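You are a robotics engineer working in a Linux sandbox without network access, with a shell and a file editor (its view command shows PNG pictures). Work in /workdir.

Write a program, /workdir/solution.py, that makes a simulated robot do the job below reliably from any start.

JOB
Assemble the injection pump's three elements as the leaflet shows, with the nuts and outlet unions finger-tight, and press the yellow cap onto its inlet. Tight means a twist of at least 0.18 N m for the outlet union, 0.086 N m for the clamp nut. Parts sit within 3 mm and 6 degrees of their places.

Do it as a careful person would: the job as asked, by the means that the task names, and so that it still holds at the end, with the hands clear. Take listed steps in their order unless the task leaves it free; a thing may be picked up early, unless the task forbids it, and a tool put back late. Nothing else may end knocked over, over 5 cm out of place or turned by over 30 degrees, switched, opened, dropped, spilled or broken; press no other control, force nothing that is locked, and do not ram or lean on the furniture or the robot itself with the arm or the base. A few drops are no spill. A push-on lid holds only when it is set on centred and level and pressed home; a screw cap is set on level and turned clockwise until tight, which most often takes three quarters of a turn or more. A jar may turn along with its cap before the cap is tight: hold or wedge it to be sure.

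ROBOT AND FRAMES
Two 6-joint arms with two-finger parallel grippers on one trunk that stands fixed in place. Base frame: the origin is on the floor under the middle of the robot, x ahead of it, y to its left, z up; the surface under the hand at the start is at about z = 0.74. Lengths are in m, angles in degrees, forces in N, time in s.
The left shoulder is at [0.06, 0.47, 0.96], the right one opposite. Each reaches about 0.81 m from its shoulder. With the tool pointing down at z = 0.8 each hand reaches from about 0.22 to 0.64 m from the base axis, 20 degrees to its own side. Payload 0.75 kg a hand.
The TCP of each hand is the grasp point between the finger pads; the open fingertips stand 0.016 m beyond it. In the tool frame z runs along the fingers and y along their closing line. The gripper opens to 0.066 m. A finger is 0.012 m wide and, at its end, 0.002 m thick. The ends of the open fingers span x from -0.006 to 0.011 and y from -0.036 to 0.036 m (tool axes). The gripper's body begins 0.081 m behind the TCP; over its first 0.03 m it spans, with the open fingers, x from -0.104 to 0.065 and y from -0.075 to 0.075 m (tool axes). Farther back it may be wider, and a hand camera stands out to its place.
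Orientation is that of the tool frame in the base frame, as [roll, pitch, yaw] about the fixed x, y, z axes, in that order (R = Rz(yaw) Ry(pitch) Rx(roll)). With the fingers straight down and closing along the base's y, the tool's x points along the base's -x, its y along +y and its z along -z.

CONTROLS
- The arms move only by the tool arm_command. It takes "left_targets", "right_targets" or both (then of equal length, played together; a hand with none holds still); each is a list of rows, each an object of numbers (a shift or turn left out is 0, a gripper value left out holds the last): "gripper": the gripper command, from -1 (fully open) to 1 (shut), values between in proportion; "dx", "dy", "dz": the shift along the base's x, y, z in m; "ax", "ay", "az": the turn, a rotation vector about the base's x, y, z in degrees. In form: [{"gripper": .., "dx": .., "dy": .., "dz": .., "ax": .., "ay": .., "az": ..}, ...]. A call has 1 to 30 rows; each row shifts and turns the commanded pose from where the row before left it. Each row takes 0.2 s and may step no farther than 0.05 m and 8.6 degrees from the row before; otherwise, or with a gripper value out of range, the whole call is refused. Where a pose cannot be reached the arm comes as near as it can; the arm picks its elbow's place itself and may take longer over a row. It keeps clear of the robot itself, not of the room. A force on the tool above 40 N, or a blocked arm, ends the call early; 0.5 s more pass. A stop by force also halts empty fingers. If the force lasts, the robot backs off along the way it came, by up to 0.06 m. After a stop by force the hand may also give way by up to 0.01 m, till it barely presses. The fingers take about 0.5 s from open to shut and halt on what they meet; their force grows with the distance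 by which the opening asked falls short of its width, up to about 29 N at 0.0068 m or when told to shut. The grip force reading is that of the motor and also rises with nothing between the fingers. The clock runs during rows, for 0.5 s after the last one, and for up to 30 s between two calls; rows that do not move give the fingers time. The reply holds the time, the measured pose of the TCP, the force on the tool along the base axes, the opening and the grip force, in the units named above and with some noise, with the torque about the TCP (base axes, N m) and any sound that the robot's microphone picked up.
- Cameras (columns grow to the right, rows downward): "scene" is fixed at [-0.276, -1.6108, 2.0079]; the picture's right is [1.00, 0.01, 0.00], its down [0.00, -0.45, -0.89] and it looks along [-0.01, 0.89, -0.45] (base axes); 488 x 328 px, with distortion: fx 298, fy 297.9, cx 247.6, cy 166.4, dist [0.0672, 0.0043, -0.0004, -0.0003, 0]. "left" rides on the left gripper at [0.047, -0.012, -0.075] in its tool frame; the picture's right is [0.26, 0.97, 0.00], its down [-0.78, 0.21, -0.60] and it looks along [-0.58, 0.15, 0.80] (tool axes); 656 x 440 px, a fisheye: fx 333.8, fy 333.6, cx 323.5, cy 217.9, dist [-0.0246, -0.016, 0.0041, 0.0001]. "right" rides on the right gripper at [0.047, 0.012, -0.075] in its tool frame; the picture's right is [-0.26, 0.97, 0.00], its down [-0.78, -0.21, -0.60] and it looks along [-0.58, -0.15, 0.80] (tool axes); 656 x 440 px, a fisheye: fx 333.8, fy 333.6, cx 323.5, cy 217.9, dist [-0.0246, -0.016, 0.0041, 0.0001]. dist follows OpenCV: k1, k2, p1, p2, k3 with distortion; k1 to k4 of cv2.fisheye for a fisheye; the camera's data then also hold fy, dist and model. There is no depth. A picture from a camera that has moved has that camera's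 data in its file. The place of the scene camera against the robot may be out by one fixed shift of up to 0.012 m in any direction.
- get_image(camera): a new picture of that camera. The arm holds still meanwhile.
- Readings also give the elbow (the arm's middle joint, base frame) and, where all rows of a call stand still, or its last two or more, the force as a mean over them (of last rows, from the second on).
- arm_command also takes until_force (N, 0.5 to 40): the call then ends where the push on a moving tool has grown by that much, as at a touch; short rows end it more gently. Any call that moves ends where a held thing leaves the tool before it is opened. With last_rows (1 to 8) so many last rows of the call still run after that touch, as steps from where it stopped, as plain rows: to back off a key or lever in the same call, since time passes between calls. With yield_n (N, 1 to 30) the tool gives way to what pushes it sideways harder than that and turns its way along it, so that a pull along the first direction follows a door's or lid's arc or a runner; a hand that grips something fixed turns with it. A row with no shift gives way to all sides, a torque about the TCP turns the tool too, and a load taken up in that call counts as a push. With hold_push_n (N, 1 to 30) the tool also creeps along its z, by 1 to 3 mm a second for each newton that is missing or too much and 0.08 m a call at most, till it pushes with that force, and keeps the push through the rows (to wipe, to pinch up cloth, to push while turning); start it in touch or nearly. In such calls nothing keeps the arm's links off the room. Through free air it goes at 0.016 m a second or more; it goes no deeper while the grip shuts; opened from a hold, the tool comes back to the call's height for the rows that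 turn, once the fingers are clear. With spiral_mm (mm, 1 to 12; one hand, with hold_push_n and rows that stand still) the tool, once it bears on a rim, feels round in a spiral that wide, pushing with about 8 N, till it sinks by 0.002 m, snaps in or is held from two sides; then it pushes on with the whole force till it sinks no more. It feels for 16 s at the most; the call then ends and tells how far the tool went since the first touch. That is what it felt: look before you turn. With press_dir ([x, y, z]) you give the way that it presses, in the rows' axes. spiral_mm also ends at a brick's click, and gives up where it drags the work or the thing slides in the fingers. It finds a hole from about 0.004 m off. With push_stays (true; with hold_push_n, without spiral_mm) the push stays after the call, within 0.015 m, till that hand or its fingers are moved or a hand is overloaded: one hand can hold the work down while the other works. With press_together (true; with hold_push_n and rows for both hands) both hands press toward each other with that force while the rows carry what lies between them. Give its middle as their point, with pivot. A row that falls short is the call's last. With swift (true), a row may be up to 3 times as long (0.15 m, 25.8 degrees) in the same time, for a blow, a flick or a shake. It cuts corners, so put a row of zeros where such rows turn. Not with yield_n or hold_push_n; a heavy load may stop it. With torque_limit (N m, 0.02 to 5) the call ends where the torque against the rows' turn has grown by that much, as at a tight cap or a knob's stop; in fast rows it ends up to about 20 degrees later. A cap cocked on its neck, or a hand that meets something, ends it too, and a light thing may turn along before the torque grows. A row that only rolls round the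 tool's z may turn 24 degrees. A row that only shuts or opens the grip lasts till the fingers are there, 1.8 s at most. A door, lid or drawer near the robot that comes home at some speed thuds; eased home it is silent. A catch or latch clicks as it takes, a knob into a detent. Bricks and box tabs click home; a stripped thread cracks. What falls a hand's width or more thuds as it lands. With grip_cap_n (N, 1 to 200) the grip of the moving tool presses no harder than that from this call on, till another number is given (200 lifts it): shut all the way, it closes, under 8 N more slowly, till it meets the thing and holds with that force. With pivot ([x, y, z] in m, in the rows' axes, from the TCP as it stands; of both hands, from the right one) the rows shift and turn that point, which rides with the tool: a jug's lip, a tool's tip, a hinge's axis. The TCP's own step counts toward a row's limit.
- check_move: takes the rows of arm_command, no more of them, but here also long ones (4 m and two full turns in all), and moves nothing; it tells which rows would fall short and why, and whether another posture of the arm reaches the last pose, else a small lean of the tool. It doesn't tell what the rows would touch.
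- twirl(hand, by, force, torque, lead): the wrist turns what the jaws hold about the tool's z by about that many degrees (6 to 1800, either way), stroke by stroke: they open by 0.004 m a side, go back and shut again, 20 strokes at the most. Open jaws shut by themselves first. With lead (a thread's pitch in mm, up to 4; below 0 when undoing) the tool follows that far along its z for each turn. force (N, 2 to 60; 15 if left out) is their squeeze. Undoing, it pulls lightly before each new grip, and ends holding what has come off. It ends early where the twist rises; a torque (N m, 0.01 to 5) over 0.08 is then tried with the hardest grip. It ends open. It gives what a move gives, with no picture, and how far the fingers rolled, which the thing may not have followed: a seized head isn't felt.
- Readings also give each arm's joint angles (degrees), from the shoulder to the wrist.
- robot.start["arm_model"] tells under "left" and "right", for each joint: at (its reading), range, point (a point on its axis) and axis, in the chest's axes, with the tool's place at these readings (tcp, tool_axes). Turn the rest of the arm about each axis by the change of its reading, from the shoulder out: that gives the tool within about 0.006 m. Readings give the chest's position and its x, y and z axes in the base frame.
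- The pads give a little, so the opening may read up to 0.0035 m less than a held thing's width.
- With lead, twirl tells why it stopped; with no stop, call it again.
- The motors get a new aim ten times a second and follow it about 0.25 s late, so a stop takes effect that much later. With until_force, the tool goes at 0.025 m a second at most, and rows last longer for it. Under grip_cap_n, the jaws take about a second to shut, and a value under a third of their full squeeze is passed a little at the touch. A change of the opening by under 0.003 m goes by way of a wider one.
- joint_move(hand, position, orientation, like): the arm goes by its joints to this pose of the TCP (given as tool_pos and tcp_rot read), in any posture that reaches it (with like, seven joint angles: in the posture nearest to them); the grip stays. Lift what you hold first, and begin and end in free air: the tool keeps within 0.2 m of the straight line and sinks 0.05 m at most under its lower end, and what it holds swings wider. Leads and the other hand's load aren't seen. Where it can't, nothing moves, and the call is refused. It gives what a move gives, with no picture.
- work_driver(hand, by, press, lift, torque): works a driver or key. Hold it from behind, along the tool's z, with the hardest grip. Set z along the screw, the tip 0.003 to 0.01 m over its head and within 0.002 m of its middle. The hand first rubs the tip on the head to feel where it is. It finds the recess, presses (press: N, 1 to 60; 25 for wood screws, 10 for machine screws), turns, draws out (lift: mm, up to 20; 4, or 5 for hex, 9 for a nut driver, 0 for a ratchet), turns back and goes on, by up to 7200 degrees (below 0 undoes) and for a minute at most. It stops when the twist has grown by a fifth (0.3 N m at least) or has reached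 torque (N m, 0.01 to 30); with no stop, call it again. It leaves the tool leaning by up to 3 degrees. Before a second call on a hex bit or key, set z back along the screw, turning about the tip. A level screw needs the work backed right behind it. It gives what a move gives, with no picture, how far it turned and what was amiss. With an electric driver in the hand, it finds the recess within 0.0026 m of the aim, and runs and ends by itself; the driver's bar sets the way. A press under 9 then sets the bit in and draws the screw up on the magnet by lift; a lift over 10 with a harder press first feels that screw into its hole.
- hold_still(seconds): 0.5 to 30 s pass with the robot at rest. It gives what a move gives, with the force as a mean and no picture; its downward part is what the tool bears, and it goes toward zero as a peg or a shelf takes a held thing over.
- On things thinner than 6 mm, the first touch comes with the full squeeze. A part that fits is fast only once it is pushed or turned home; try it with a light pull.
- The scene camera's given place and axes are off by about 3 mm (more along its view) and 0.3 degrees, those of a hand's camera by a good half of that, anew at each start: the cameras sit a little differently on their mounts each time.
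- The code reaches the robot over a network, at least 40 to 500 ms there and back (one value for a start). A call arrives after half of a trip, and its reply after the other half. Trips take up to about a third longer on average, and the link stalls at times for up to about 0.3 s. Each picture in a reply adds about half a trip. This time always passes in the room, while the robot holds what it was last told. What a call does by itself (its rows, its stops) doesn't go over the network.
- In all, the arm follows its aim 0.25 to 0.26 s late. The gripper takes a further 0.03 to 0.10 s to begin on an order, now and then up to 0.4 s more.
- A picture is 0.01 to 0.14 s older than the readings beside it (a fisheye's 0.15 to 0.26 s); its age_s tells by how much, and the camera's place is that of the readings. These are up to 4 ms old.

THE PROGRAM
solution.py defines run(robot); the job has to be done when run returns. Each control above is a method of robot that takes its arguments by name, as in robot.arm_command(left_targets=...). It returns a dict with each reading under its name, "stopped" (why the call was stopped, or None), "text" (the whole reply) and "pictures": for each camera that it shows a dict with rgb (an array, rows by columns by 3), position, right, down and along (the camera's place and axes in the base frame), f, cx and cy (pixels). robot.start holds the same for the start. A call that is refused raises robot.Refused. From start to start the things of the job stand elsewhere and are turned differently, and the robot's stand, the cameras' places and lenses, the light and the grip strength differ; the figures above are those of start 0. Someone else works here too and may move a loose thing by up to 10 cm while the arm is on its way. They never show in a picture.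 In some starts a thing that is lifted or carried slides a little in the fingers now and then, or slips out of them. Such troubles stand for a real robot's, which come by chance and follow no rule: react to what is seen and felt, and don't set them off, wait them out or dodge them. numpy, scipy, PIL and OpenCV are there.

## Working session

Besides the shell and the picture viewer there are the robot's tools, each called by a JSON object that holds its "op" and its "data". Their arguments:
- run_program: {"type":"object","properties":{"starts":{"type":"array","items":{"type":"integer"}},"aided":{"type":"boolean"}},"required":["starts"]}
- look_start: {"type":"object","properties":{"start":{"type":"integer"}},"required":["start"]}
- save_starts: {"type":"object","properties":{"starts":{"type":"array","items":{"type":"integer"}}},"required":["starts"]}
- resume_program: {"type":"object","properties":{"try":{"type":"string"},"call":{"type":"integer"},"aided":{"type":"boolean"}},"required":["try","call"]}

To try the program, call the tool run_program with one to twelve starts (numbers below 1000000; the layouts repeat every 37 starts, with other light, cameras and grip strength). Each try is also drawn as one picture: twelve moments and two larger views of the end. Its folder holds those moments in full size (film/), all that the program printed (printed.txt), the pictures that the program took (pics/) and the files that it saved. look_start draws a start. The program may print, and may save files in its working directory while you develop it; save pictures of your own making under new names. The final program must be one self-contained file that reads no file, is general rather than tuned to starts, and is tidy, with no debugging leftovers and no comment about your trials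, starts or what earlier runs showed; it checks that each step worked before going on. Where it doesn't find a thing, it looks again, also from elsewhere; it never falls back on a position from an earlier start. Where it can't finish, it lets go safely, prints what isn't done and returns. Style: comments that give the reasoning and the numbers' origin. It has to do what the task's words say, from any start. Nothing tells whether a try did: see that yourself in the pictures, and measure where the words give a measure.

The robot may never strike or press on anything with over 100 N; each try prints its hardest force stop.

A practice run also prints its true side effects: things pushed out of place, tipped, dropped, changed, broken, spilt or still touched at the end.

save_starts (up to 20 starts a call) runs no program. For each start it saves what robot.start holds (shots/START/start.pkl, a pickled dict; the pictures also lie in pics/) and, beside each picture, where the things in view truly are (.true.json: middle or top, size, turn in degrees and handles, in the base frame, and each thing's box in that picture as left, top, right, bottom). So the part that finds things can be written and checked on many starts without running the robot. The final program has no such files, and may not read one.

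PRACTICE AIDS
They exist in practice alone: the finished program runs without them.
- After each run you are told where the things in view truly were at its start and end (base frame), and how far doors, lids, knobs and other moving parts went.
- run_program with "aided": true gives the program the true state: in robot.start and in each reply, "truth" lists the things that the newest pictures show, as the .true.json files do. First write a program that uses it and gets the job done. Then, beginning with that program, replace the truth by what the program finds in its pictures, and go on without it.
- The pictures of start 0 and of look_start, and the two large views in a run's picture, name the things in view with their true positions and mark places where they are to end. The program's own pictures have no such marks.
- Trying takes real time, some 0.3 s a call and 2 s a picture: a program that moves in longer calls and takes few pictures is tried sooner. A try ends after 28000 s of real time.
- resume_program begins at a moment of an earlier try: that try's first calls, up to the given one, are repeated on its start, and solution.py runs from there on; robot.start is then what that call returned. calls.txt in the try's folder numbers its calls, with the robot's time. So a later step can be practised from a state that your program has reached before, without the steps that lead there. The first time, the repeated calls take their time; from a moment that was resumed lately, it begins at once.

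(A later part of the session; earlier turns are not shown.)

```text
delivery spring at y = -50 mm: the delivery spring is no longer where it was
FAILED delivery spring at y = -50 mm Trouble('the delivery spring at y = -50 mm could not be fitted')
outlet union at y = 0 mm: stopped in row 4 (left hand): the force on the tool passed its limit at 40 N (the readings are from after the stop); the commanded pose is now the measured one
outlet union at y = 0 mm: the outlet union does not go in
outlet union at y = 0 mm: the outlet union does not go in
outlet union at y = 0 mm: the outlet union is no longer where it was
outlet union at y = 0 mm: the outlet union does not go in
FAILED outlet union at y = 0 mm Trouble('the outlet union at y = 0 mm could not be fitted')
outlet union at y = 50 mm: stopped in row 2 (left hand): the force on the tool passed its limit at 40 N (the readings are from after the stop); the commanded pose is now the measured one
outlet union at y = 50 mm: stopped (left hand): the held thing left the tool; the commanded pose is now the measured one
outlet union at y = 50 mm: no outlet union was found
outlet union at y = 50 mm: no outlet union was found
outlet union at y = 50 mm: no outlet union was found
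FAILED outlet union at y = 50 mm Trouble('the outlet union at y = 50 mm could not be fitted')
built 11
wall 5157 (robot 4824) cpu 262 calls 1652 pics 361

start 12: the program ran to its end; ended at 5018 s after 2771 calls; force stops 1, the hardest at 40 N; side effects: none; picture: runs/038_start12/film.png
truly, at the start (base frame, m): flanged barrel middle [0.65, 0.363, 0.776], turned -90.0 degrees; valve seat middle [0.515, 0.394, 0.751], turned -52.0 degrees; delivery valve middle [0.495, 0.353, 0.759], turned -90.0 degrees; delivery spring middle [0.496, -0.202, 0.755], turned -87.0 degrees; flanged barrel middle [0.65, 0.305, 0.776], turned -90.0 degrees; valve seat middle [0.538, 0.299, 0.751], turned -90.0 degrees; delivery valve middle [0.495, 0.295, 0.759], turned -90.0 degrees; delivery spring middle [0.49, -0.279, 0.755], turned -95.0 degrees; flanged barrel middle [0.65, 0.247, 0.776], turned -90.0 degrees; valve seat middle [0.572, 0.228, 0.751], turned -119.0 degrees; delivery valve middle [0.495, 0.237, 0.759], turned -90.0 degrees; delivery spring middle [0.495, -0.308, 0.755], turned -90.0 degrees; clamp plate middle [0.65, -0.28, 0.759], turned -90.0 degrees; outlet union middle [0.574, -0.2, 0.769], turned -119.0 degrees; outlet union middle [0.582, -0.282, 0.769], turned -82.0 degrees; outlet union middle [0.57, -0.333, 0.769], turned -100.0 degrees
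truly, at the end (base frame, m): valve seat middle [0.564, 0.08, 0.885], turned -103.0 degrees; delivery valve middle [0.564, 0.08, 0.896], turned -149.0 degrees; delivery spring middle [0.564, 0.08, 0.912], turned -59.0 degrees; flanged barrel middle [0.565, 0.08, 0.858], turned -91.0 degrees; clamp plate middle [0.564, 0.03, 0.873], turned -90.0 degrees; outlet union middle [0.376, 0.027, 0.769], turned -123.0 degrees; outlet union middle [0.565, 0.03, 0.909], turned -122.0 degrees; dust cap middle [0.672, 0.433, 0.748], turned -52.0 degrees
clamp nut at y = -90 mm: stopped in row 15 (right hand): the held thing left the tool; the commanded pose is now the measured one
clamp nut at y = -90 mm: the clamp nut does not come tight
clamp nut at y = -90 mm: no clamp nut was found
clamp nut at y = -90 mm: no clamp nut was found
clamp nut at y = -90 mm: no clamp nut was found
FAILED clamp nut at y = -90 mm Trouble('the clamp nut at y = -90 mm could not be fitted')
clamp nut at y = 90 mm: no clamp nut was found
clamp nut at y = 90 mm: no clamp nut was found
clamp nut at y = 90 mm: no clamp nut was found
clamp nut at y = 90 mm: no clamp nut was found
clamp nut at y = 90 mm: no clamp nut was found
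FAILED clamp nut at y = 90 mm Trouble('the clamp nut at y = 90 mm could not be fitted')
outlet union at y = 0 mm: stopped in row 4 (left hand): the force on the tool passed its limit at 40 N (the readings are from after the stop); the commanded pose is now the measured one
outlet union at y = 0 mm: the outlet union does not go in
outlet union at y = 0 mm: the outlet union does not go in
outlet union at y = 0 mm: the outlet union does not go in
outlet union at y = 0 mm: the outlet union does not go in
FAILED outlet union at y = 0 mm Trouble('the outlet union at y = 0 mm could not be fitted')
outlet union at y = -50 mm: the outlet union does not go in
outlet union at y = -50 mm: the outlet union does not come tight
outlet union at y = -50 mm: the outlet union is no longer where it was
outlet union at y = -50 mm: the outlet union does not go in
outlet union at y = -50 mm: the outlet union does not go in
FAILED outlet union at y = -50 mm Trouble('the outlet union at y = -50 mm could not be fitted')
built 13
wall 8548 (robot 8150) cpu 350 calls 2771 pics 552
```

```bash
cd /workdir; ls; wc -l src/*.py dev/harness.py; ls runs | tail -30; df -h . | tail -1; free -m
```

```text
__pycache__
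build.py
dev
lib.py
mont.py
old
pics
runs
shots
solution.py
src
start0
tab.py
  163 src/10_kin.py
  150 src/20_shape.py
   82 src/22_view.py
   89 src/24_fit.py
  114 src/26_models.py
  193 src/30_arm.py
   84 src/40_calib.py
  142 src/42_search.py
  185 src/50_bench.py
  116 src/55_plan.py
  223 src/60_handle.py
  152 src/70_job.py
  125 dev/harness.py
 1818 total
021_start2
021_start3
022_start0
023_start0
024_start0
025_start0
026_start0
027_start0
028_start0
029_start0
030_start0
031_start0
032_start0
033_start0
034_start0
035_start0
036_start0
037_start0
038_start1
038_start10
038_start11
038_start12
038_start2
038_start3
038_start4
038_start5
038_start6
038_start7
038_start8
038_start9
/dev/vda        252G  8.9G   73G  11% /
               total        used        free      shared  buff/cache   available
Mem:            3987         302        3748          13         121        3684
Swap:              0           0           0
```

```bash
cd /workdir; cat src/10_kin.py src/30_arm.py
```

```text
import collections
import functools
import itertools

import cv2
import numpy as np
from scipy.spatial.transform import Rotation

MM = 0.001
DEG = np.pi / 180
UP = np.array([0.0, 0.0, 1.0])
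HANDS = ('left', 'right')


class Trouble(Exception):
    """A step did not work out."""


def note(*words):
    pass


# ---------------------------------------------------------------- poses and kinematics

def rot_x(a):
    c, s = np.cos(a), np.sin(a)
    return np.array([[1, 0, 0], [0, c, -s], [0, s, c]])


def rot_y(a):
    c, s = np.cos(a), np.sin(a)
    return np.array([[c, 0, s], [0, 1, 0], [-s, 0, c]])


def rot_z(a):
    c, s = np.cos(a), np.sin(a)
    return np.array([[c, -s, 0], [s, c, 0], [0, 0, 1]])


def turn(vector):
    return cv2.Rodrigues(np.array(vector, float))[0]


def turn_of(matrix):
    return Rotation.from_matrix(matrix).as_rotvec()


def pose(place=(0, 0, 0), axes=np.eye(3)):
    out = np.eye(4)
    out[:3, :3], out[:3, 3] = axes, place
    return out


def inverse(p):
    return pose(-p[:3, :3].T @ p[:3, 3], p[:3, :3].T)


def apply(p, points):
    return np.asarray(points) @ p[:3, :3].T + p[:3, 3]


def nudge(p, twist):
    """The pose shifted by twist[:3] and turned about its own origin by twist[3:] (outer axes)."""
    return pose(p[:3, 3] + twist[:3], turn(twist[3:]) @ p[:3, :3])


def gap(p, ref):
    """The twist that nudges ref into p."""
    return np.r_[p[:3, 3] - ref[:3, 3], turn_of(p[:3, :3] @ ref[:3, :3].T)]


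def lifted(p, height):
    return pose(p[:3, 3] + height * UP, p[:3, :3])


def yaw_of(p):
    return np.arctan2(p[1, 0] - p[0, 1], p[0, 0] + p[1, 1])


def wrap(angle, period=2 * np.pi):
    return (angle + period / 2) % period - period / 2


def eased(count):
    """Shares of a way, up to 1, that begin and end slowly."""
    share = np.arange(1, count + 1) / count
    return share ** 2 * (3 - 2 * share)


def leaning(heading, lean):
    """Tool axes that lean from straight down toward a heading, with the camera underneath."""
    return rot_z(heading) @ rot_y(np.pi - lean)


# Link sizes as robot.start["arm_model"] gives them. The arms mirror each other.
MIRROR = {'left': -1.0, 'right': 1.0}
SHOULDER = {'left': np.array([0.06, 0.47, 0.96]), 'right': np.array([0.06, -0.47, 0.96])}
UPPER_ARM = np.array([0.06, 0.0, 0.3])
FOREARM = 0.3
WRIST_TO_TCP = 0.1997


def chain(hand, q):
    """Tool pose, elbow and wrist centre for six joint angles."""
    m = MIRROR[hand]
    upper = rot_z(m * q[0]) @ rot_y(q[1])
    fore = upper @ rot_y(q[2])
    elbow = SHOULDER[hand] + upper @ UPPER_ARM
    wrist = elbow + FOREARM * fore[:, 2]
    axes = fore @ rot_z(m * q[3]) @ rot_y(q[4]) @ rot_z(m * q[5])
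    return pose(wrist + WRIST_TO_TCP * axes[:, 2], axes), elbow, wrist


def forward(hand, q):
    return chain(hand, q)[0]


def jacobian(hand, q):
    here = forward(hand, q)
    return np.array([gap(forward(hand, q + d), here) for d in np.eye(6) * 1e-5]).T / 1e-5


def backward(hand, tool):
    """Joint angles for a tool pose (elbow up, wrist bent down), or None beyond reach."""
    m = MIRROR[hand]
    w = tool[:3, 3] - WRIST_TO_TCP * tool[:3, 2] - SHOULDER[hand]
    upper, crank = np.linalg.norm(UPPER_ARM), np.arctan2(UPPER_ARM[0], UPPER_ARM[2])
    cosine = (w @ w - upper ** 2 - FOREARM ** 2) / (2 * upper * FOREARM)
    if abs(cosine) > 1:
        return None
    bend, waist = np.arccos(cosine), np.arctan2(w[1], w[0])
    shoulder = (np.arctan2(np.hypot(w[0], w[1]), w[2]) - crank
                - np.arctan2(FOREARM * np.sin(bend), upper + FOREARM * np.cos(bend)))
    r = (rot_z(waist) @ rot_y(shoulder + bend + crank)).T @ tool[:3, :3]
    return np.array([m * waist, shoulder, bend + crank, m * np.arctan2(r[1, 2], r[0, 2]),
                     np.arccos(np.clip(r[2, 2], -1, 1)), m * np.arctan2(r[2, 1], -r[2, 0])])


def bearing(hand, point):
    """Heading from a shoulder to a point."""
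    d = np.asarray(point) - SHOULDER[hand]
    return np.arctan2(d[1], d[0])


def refine_joints(hand, coarse, tool):
    """Joint angles that explain a tool pose read to 0.1 mm, from angles read to 0.1 degree."""
    weight = np.repeat([1 / (0.1 * MM), 1 / (0.06 * DEG)], 3)
    system = np.vstack([jacobian(hand, coarse) * weight[:, None], np.eye(6) / (0.06 * DEG)])
    miss = gap(tool, forward(hand, coarse))
    return coarse + np.linalg.lstsq(system, np.r_[miss * weight, np.zeros(6)], rcond=None)[0]


def read_joints(reply, hand):
    axes = Rotation.from_euler('xyz', reply[hand + '_tcp_rot'], degrees=True).as_matrix()
    coarse = np.radians(np.delete(reply[hand + '_joint angles'], 2))    # the third entry is a dummy
    return refine_joints(hand, coarse, pose(reply[hand + '_tool_pos'], axes))


def read_camera(picture):
    axes = np.array([picture['right'], picture['down'], picture['along']]).T
    return pose(picture['position'], Rotation.from_matrix(axes).as_matrix())


# ---------------------------------------------------------------- one arm and its camera

# The joints are springs with friction: a joint rests up to BAND to either side of its command plus its
# sag, and creeps toward the middle. Measured with small steps; the load is that of these three masses.
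MASSES = (0.8, 0.9, 0.35)       # kg at the elbow, the wrist and the TCP
SAG = np.array([0, 0.156, 0.104, 0, 0.6, 0]) * DEG      # per N m
BAND = np.array([0.13, 0.12, 0.28, 0.11, 0.12, 0.15]) * DEG
BAND_GROWTH = np.array([0, 0.084, 0, 0, 0, 0]) * DEG    # per N m
EMPTY = 3 * MM                  # jaws nearer than this hold nothing


class Arm:
    """One arm: its readings, their calibration, and moves that make up for the joints' friction."""

    def __init__(self, robot, hand):
        self.robot, self.hand = robot, hand
        self.errors = np.zeros(15)      # joint offsets, shift of the shoulder, twist of the gripper
        self.heard = ''                 # sounds since this was last cleared
        self.read(robot.start)
        self.aim = None                 # commanded joint angles, while they are known
        self.read_mount = inverse(forward(hand, self.q)) @ read_camera(robot.start['pictures'][hand])
        self.mount = self.read_mount    # the camera's true place on the gripper
        self.opening = FULL_OPENING     # as commanded
        self.trim = np.zeros(6)         # sag that the model misses in this posture, with this load
        self.held = None                # the part in the jaws, with its pose in the tool frame
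        self.parked = False

    def read(self, reply):
        self.reply = reply
        self.heard += str(reply.get('heard', ''))
        self.q = read_joints(reply, self.hand)
        self.width = reply[self.hand + '_grip_width']

    def tool_at(self, q, errors):
        return pose(errors[6:9]) @ forward(self.hand, q + errors[:6]) @ nudge(np.eye(4), errors[9:])

    @property
    def tool(self):
        return self.tool_at(self.q, self.errors)

    def joints_for(self, tool):
        """The readings at which the tool truly has this pose, or None beyond reach."""
        q = backward(self.hand, pose(-self.errors[6:9]) @ tool @ inverse(nudge(np.eye(4), self.errors[9:])))
        return None if q is None else q - self.errors[:6]

    def statics(self, q):
        """Per joint, the sag and the half width of the friction band in this posture."""
        def energy(angles):
            tool, elbow, wrist = chain(self.hand, angles)
            return 9.81 * (np.dot(MASSES, [elbow[2], wrist[2], tool[2, 3]]) + burden * apply(tool, centre)[2])

        burden, centre = (self.held.kind.mass, self.held.pose[:3, 3]) if self.held else (0, PAD)
        load = np.array([energy(q) - energy(q + d) for d in np.eye(6) * 1e-5]) / 1e-5
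        return SAG * load + self.trim, BAND + BAND_GROWTH * np.abs(load)

    def look(self):
        # A picture is up to 0.26 s older than its readings, so the arm must have come to rest.
        self.rest()
        picture = self.robot.get_image(camera=self.hand)['pictures'][self.hand]
        # The arm may creep on after a move, and the picture's own data are the newest reading.
        self.q = refine_joints(self.hand, self.q, read_camera(picture) @ inverse(self.read_mount))
        view = View(picture, self.tool @ self.mount)
        view.q = self.q
        self.mask_fingers(view)
        return view

    def mask_fingers(self, view):
        view.uncover()
        for hull in finger_hulls(self.width):
            view.cover(apply(inverse(self.mount), hull), 3)

    def measure_mount(self, views):
        """Find the camera's true place from the open fingers, which stay sharp in a blend of pictures."""
        blend = View(dict(views[0].picture, rgb=np.mean([view.rgb for view in views], 0)), self.read_mount)
        fits = [Fit([blend], finger_edges(FULL_OPENING), pose(shift), firm(2.5 * MM, 0.15 * DEG), centre=np.eye(4))
                for shift in itertools.product((-2.4 * MM, 0, 2.4 * MM), repeat=3)]
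        best = max(fits, key=lambda fit: fit.match)
        self.mount = inverse(best.pose) @ self.read_mount
        for view in views:
            view.camera = self.tool_at(view.q, self.errors) @ self.mount
            self.mask_fingers(view)
        return best.match > 0.8

    def order(self, control, **arguments):
        """Make a call. It is trouble if the call is refused or cut short, or if the jaws lose their part."""
        self.aim, self.parked = None, False
        try:
            self.read(control(**arguments))
        except self.robot.Refused as refusal:
            raise Trouble('a move was refused: %s' % refusal)
        if self.reply['stopped']:
            raise Trouble(self.reply['stopped'])
        if self.held and self.width < EMPTY:
            raise Trouble('the %s slipped out' % self.held.kind.name)

    def jump(self, aim):
        """Command joint angles outright. Rows only add to the last command, which no reading gives."""
        tool = forward(self.hand, aim)
        angles = Rotation.from_matrix(tool[:3, :3]).as_euler('xyz', degrees=True)
        self.order(self.robot.joint_move, hand=self.hand, position=list(tool[:3, 3]), orientation=list(angles),
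                   like=list(np.insert(aim / DEG, 2, 0.0)))
        self.aim = aim

    def rest(self):
        """Put each command in the middle of its band, so that the arm stays where it is."""
        self.jump(self.q - self.statics(self.q)[0])

    def play(self, aims, openings=None, **options):
        """Command these joint angles, one row each (split where a row would be too long)."""
        if self.aim is None:
            self.rest()
        rows, last, before = [], self.aim, forward(self.hand, self.aim)
        longest = np.array([40 * MM, (20 if options.get('swift') else 8.5) * DEG])
        for aim, self.opening in zip(aims, openings or [self.opening] * len(aims)):
            whole = np.linalg.norm(gap(forward(self.hand, aim), before).reshape(2, 3), axis=1)
            for last in np.linspace(last, aim, int((whole / longest).max()) + 2)[1:]:
                after = forward(self.hand, last)
                step = gap(after, before) * np.repeat([1, 1 / DEG], 3)
                rows.append(dict(zip(('dx', 'dy', 'dz', 'ax', 'ay', 'az'), map(float, step)),
                                 gripper=float(np.clip(1 - 2 * self.opening / FULL_OPENING, -1, 1))))
                before = after
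        for k in range(0, len(rows), 30):
            self.order(self.robot.arm_command, **{self.hand + '_targets': rows[k:k + 30]}, **options)
        # The robot shortens a command that it cannot reach, and it moves one that presses by itself.
        if 'hold_push_n' not in options and not any('out of reach' in key for key in self.reply):
            self.aim = last

    def jaws(self, opening):
        if self.aim is None:
            self.rest()
        self.play([self.aim], [opening])

    def press(self, force):
        self.rest()
        self.play([self.aim] * 8, hold_push_n=force, press_dir=[0, 0, -1])

    def aims_for(self, path, slack=0.03 * DEG):
        """Commands for a run of joint angles: each joint's command leads it in the way it has to go."""
        aims, reached, way = [], self.q, np.zeros(6)
        for q in path:
            moving = np.abs(q - reached) > slack
            way, reached = np.where(moving, np.sign(q - reached), way), np.where(moving, q, reached)
            sag, band = self.statics(reached)
            aims.append(reached - sag + way * band)
        return aims

    def path_for(self, tools):
        path = [self.joints_for(tool) for tool in tools]
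        if any(q is None for q in path):
            raise Trouble('a pose is out of reach')
        return path

    def follow(self, path):
        self.play(self.aims_for(path))

    def glide(self, tool, step=10 * MM):
        """Move along a straight line to a pose, easing in and out."""
        here = self.tool
        whole = gap(tool, here)
        count = int(1.5 * max(np.linalg.norm(whole[:3]) / step, np.linalg.norm(whole[3:]) / (5 * DEG))) + 2
        self.follow(self.path_for(nudge(here, share * whole) for share in eased(count)))

    def steer(self, tool, point, tolerance):
        """Joint angles that bring a point of the tool to a pose nearby, moving as few joints as will do.

        The wrist's joints move the tool in finer steps than the others, at the price of a slight tilt."""
        here = self.tool @ pose(point)
        slope = np.array([gap(self.tool_at(self.q + d, self.errors) @ pose(point), here)
                          for d in np.eye(6) * 1e-5]).T / 1e-5 / tolerance[:, None]
        miss = gap(tool @ pose(point), here) / tolerance
        for joints in ([3, 4, 5], [0, 3, 4, 5], [1, 3, 4, 5], [2, 3, 4, 5], [0, 1, 3, 4, 5], [0, 2, 3, 4, 5]):
            step = np.zeros(6)
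            step[joints] = np.linalg.lstsq(slope[:, joints], miss, rcond=None)[0]
            if np.abs(slope @ step - miss).max() < 0.6:
                return self.q + step
        return self.path_for([tool])[0]

    def hone(self, tool, point, aside, high, radius=0):
        """Bring a point of the tool, and what lies within a radius of it, to its place.

        Every move scatters by 0.5 mm, so it may take a few."""
        tolerance = np.r_[aside, aside, high, [min(1 * DEG, aside / (radius + MM))] * 3]
        for _ in range(4):
            miss = gap(tool @ pose(point), self.tool @ pose(point))
            note('hone', miss * U6)
            if np.linalg.norm([*miss[:2], miss[5] * radius]) < aside and abs(miss[2]) < high:
                return
            before, goal = self.q, self.steer(tool, point, tolerance)
            self.follow([goal])
            # Part of a miss comes back every time, so a part of it is allowed for from now on.
            self.trim = self.trim + 0.4 * (self.q - goal) * (goal != before)
```

```bash
cd /workdir; cat src/60_handle.py
```

```text
# ---------------------------------------------------------------- picking a part up and putting it in

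class Place:
    """Where a part belongs, in the pump's frame. Given in mm, kept in m.

    entry: the height above its home at which it can first touch something.
    stop: the height at which it is let go, or at which its thread takes."""

    def __init__(self, kind, x, y, z, entry, stop, pitch=0):
        self.kind, self.pose = kind, pose(np.array([x, y, z]) * MM)
        self.entry, self.stop, self.pitch = entry * MM, stop * MM, pitch * MM
        self.name = kind.name + (' at y = %d mm' % y if kind.count > 1 else '')


def tilt_of(placed):
    return np.arccos(np.clip(placed[2, 2], -1, 1))


class Hands(Planner):
    """The moves that handle one part."""

    def inspect(self, view, part):
        """A loose part's pose, measured anew close up."""
        others = [body for body in self.bodies(part) if body[0] is not part.kind.holder]
        fit = Fit([view], part.kind.shape + part.kind.holder, part.pose, STANDING, others, reaches=(8, 5, 3, 2, 2))
        note('inspect', gap(fit.pose, part.pose) * U6, fit.match, fit.count, Truth(view, part.kind, fit.pose, self))
        if not fit.sure(0.42, 15):
            self.loose.remove(part)
            raise Trouble('the %s is no longer where it was' % part.kind.name)
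        return pose(fit.pose[:3, 3], rot_z(yaw_of(fit.pose if part.kind.period else part.pose)))

    def fetch(self, plan):
        arm, part, kind = self.use(plan.arm.hand), plan.part, plan.part.kind
        note('fetch', arm.hand, kind.name, plan.merit, plan.lean / DEG, (plan.heading or 0) / DEG)
        self.focus = part.pose[:3, 3]
        self.travel(arm, backed(part.pose @ plan.grip, STAND_OFF), kind.width + SPARE)
        part.pose = self.inspect(arm.look(), part)
        tool = part.pose @ plan.grip
        arm.glide(lifted(tool, 1 * MM), 7 * MM)
        arm.hone(tool, PAD, 1.2 * MM, 1.5 * MM)
        arm.rest()
        arm.jaws(0)
        note('closed', arm.width / MM, gap(arm.tool, tool) * U6)
        self.loose.remove(part)
        # The pads give a little, and a union may be gripped by its nipple, which is half as wide.
        if not (0.45 if kind is UNION else 0.72) < arm.width / kind.width < 1.2:
            raise Trouble('the jaws did not close on the %s as they should' % kind.name)
        held = inverse(arm.tool) @ part.pose
        held[1, 3] -= apply(held, apply(plan.grip, PAD))[1]         # the jaws have centred it
        arm.held = Part(kind, held)
        arm.glide(lifted(arm.tool, 40 * MM), 4 * MM)
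        self.in_hand(arm, arm.look())
        return arm

    def in_hand(self, arm, view):
        """Measure the held part. Between the pads it can slide, and swing about their closing line."""
        kind, expected = arm.held.kind, arm.tool @ arm.held.pose
        across, pad = arm.tool[:3, 1], apply(arm.tool, PAD)
        axes = np.c_[np.cross(across, expected[:3, 2]), across, expected[:3, 2]]
        prior = about(np.diag(1 / np.array([1 * MM, 0.25 * MM, 1.5 * MM, 1 * DEG, 2 * DEG, 2 * DEG]) ** 2),
                      axes, pad - expected[:3, 3])
        fit = Fit([view], kind.shape, expected, prior, reaches=(6, 4, 3, 2, 2))
        note('in hand', gap(fit.pose, expected) * U6, fit.match, fit.count, Truth(view, kind, fit.pose, self))
        if fit.match < 0.55:
            slides = [pose(pad + axes @ [x * MM, 0, z * MM], turn(across * swing * DEG)) @ pose(-pad) @ expected
                      for x in (-3, 0, 3) for z in (-8, -4, 0, 4) for swing in (-18, -9, 0, 9, 18)]
            slid = max((Fit([view], kind.shape, start, prior, reaches=(6, 4, 3, 2)) for start in slides),
                       key=lambda fit: fit.match)
            note('  slid', gap(slid.pose, expected) * U6, slid.match, slid.count)
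            fit = slid if slid.match > fit.match + 0.08 else fit
        if fit.sure(0.4, 15):
            arm.held.pose = inverse(arm.tool) @ fit.pose
        return fit.sure(0.4, 15)

    def pump_in(self, view, others=()):
        """The pump's pose as this picture has it, which cancels what is left of the arm's errors here."""
        fit = Fit([view], self.assembly, self.pump, firm(1.5 * MM, 0.15 * DEG), others, reaches=(6, 4, 3, 2))
        note('pump', gap(fit.pose, self.pump) * U6, fit.match, fit.count)
        return fit.pose if fit.sure(0.4, 60) else self.pump

    def watch(self, arm):
        """A picture of the pump's top from the other hand."""
        eye, middle = self.other(arm), self.pump[:3, 3] + 30 * MM * UP
        heading = bearing(eye.hand, middle) - MIRROR[eye.hand] * 15 * DEG
        return self.pictures(eye, [facing(middle, heading, 35 * DEG, 0, 0.24)])[0]

    def gauge(self, arm, place):
        """Measure the held part against the pump. Gives its home, as this arm has to go there."""
        kind, expected = place.kind, arm.tool @ arm.held.pose
        if kind is PLATE:       # it hides the pump from the hand that holds it
            view = self.watch(arm)
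            pump = self.pump_in(view, [(kind.shape, expected)])
            fits = [Fit([view], kind.shape, nudge(expected, np.r_[0, y, z, 0, 0, 0] * MM), firm(2 * MM, 1 * DEG),
                        [(self.assembly, pump)]) for y in (0, -3, 3) for z in (0, -3, 3)]
            fit = max(fits, key=lambda fit: fit.match)
            note('watched', gap(self.pump @ inverse(pump) @ fit.pose, expected) * U6, fit.match, Truth(view, kind, fit.pose, self))
            if not fit.sure(0.4, 100):
                raise Trouble('the plate was not seen above the pump')
            arm.held.pose = inverse(arm.tool) @ self.pump @ inverse(pump) @ fit.pose
            return self.pump @ place.pose
        view = arm.look()
        self.in_hand(arm, view)
        return self.pump_in(view, [(kind.shape, arm.tool @ arm.held.pose)]) @ place.pose

    def holding(self, arm, goal, heading):
        """The tool pose that holds the part upright at a goal: turned as that is, or for this heading."""
        tool = inverse(arm.held.pose)
        return (goal if heading is None else pose(goal[:3, 3], rot_z(heading - heading_of(tool)))) @ tool

    def set_down(self, arm, spot, heading):
        """Stand the held part on the table."""
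        kind, self.focus = arm.held.kind, spot[:3, 3]
        self.travel(arm, lifted(self.holding(arm, spot, heading), 30 * MM))
        self.in_hand(arm, arm.look())
        arm.glide(lifted(self.holding(arm, spot, heading), -2.5 * MM), 4 * MM)
        arm.rest()
        placed = upright(arm.tool @ arm.held.pose)
        note('down', gap(placed, spot) * U6)
        placed[2, 3] = TABLE
        self.let_go(arm, kind)
        self.loose.append(Part(kind, placed))

    def let_go(self, arm, kind):
        arm.rest()
        arm.held = None
        arm.jaws(kind.width + SPARE)
        arm.glide(backed(arm.tool, STAND_OFF))

    def insert(self, arm, place, heading):
        """Lower the held part to its stop. Gives its home as this arm sees it."""
        def tool(height):
            return self.holding(arm, lifted(home, height), heading)

        kind, home = place.kind, self.pump @ place.pose
        self.focus = home[:3, 3]
        self.travel(arm, tool(place.entry + 30 * MM))
        for _ in range(3):
            arm.glide(tool(place.entry + 8 * MM), 7 * MM)
            home = self.gauge(arm, place)
            if self.clearance([tool(place.stop)], arm.width) < -4 * MM:
                raise Trouble('the %s sits badly in the jaws' % kind.name)
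            arm.hone(tool(place.entry + 4 * MM), arm.held.pose[:3, 3], 0.6 * MM, 2 * MM, kind.radius * kind.keyed)
            if self.sink(arm, place, home, tool):
                return home
        raise Trouble('the %s does not go in' % kind.name)

    def sink(self, arm, place, home, tool):
        """Go down in stages, so that a part caught on a rim bears a few newtons only, and rub it free."""
        def height():
            return (arm.tool @ arm.held.pose)[2, 3] - home[2, 3]

        radii, goal, lowest = [1 * MM, 1.7 * MM, 2.4 * MM], place.entry + 1 * MM, place.stop - 2 * MM
        while goal > lowest:
            goal = max(goal - 11 * MM, lowest)
            arm.glide(tool(goal), 2.5 * MM)
            note('  at', goal / MM, gap(arm.tool @ arm.held.pose, home)[:5] * U6[:5])
            while height() > goal + 4.5 * MM:
                if not radii:
                    return False
                self.rub(arm, tool(max(goal - 1 * MM, height() - 6 * MM)), radii.pop(0))
                arm.glide(tool(goal - 1 * MM), 2.5 * MM)
                note('  rubbed', gap(arm.tool @ arm.held.pose, home)[:5] * U6[:5])
        return True

    def rub(self, arm, tool, radius):
        """Move the held part round in a small circle, turning it a little to and fro."""
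        foot = pose(apply(tool, arm.held.pose[:3, 3]))
        twist = min(radius / arm.held.kind.radius, 3 * DEG) * arm.held.kind.keyed
        moves = [pose(radius * rot_z(a)[:, 0], rot_z(twist * np.sin(2.5 * a))) for a in np.arange(12) * 45 * DEG]
        arm.follow(arm.path_for(foot @ move @ inverse(foot) @ tool for move in moves))

    def locate(self, view, place):
        """The part's pose in the pump's frame if it is anywhere between its entry and its home, or None."""
        kind = place.kind
        pump = self.pump_in(view, [(kind.shape, self.pump @ place.pose)])
        others, prior = [(self.assembly, pump)], firm([1 * MM, 1 * MM, 2 * MM], 3 * DEG, 8 * DEG)
        turns = np.arange(4) * STROKE / 4 if kind.period == STROKE else [0]
        fits = [Fit([view], kind.shape, pump @ lifted(place.pose, height) @ pose(axes=rot_z(yaw)), prior, others,
                    reaches=(6, 4, 3, 2))
                for height in np.arange(0, place.entry + 2 * MM, 3 * MM) for yaw in turns]
        fit = max(fits, key=lambda fit: fit.match * (fit.count >= 15))
        note('locate', gap(inverse(pump) @ fit.pose, place.pose) * U6, fit.match, fit.count, Truth(view, kind, fit.pose, self))
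        return inverse(pump) @ fit.pose if fit.sure(0.45, 15) else None

    def swing(self, arm, kind, placed, lean, first, last, rows):
        shares = (eased(rows) + np.linspace(0, 1, rows + 1)[1:]) / 2
        return arm.path_for(pinch(kind, placed, leaning(heading, lean)) for heading in first + (last - first) * shares)

    def stroke(self, arm, kind, placed, lean, heading, share=1.0):
        """Open, swing back to a heading, shut, and turn by a share of a stroke, all in one call."""
        arm.rest()
        back = self.swing(arm, kind, placed, lean, heading_of(arm.tool), heading, 5)
        on = self.swing(arm, kind, placed, lean, heading, heading - share * STROKE, int(1 + 5 * share))
        arm.play([arm.aim] + arm.aims_for(back + back[-1:] * 3 + on),
                 [kind.width + 11 * MM] * 8 + [0] * (len(on) + 1), swift=True)

    def run_down(self, arm, place, home, lean, heading, height):
        """Turn a nut or union down its thread, flat by flat, from a height. Tells whether it came tight.

        The arm leans too far to use its roll joint, so the whole hand swings round the thread. When the
        part stops, its corners force the jaws apart, which takes the full grip times the length of a flat:
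        0.2 N m for the nut and 0.4 N m for the union, twice what is asked."""
        kind, first, stuck = place.kind, heading + STROKE / 2, 0
        for _ in range(int(6 * height / place.pitch) + 14):
            height = max(height - place.pitch / 6, 0)
            placed, thirds = lifted(home, height), height < 0.4 * MM
            self.stroke(arm, kind, placed, lean, first, 1 / 3 if thirds else 1)
            widths = [arm.width]
            torques = [arm.reply[arm.hand + '_torque'][2]]
            for share in (1 / 3, 2 / 3) if thirds else ():
                arm.follow(self.swing(arm, kind, placed, lean, first - share * STROKE,
                                      first - (share + 1 / 3) * STROKE, 4))
                widths.append(arm.width)
                torques.append(arm.reply[arm.hand + '_torque'][2])
            note('~', height / MM, np.array(widths) / MM, np.array(torques) * 100, (apply(arm.tool, PAD)[2] - home[2, 3] - kind.grip) / MM, Truth(arm, kind, home, self))
            if not 0.85 < min(widths) / kind.width < 1.3:
                return False        # the jaws are not on the hexagon
            stuck = stuck + 1 if np.ptp(widths) > 0.55 * MM else 0
            if stuck == 2:
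                return True
        return False
```

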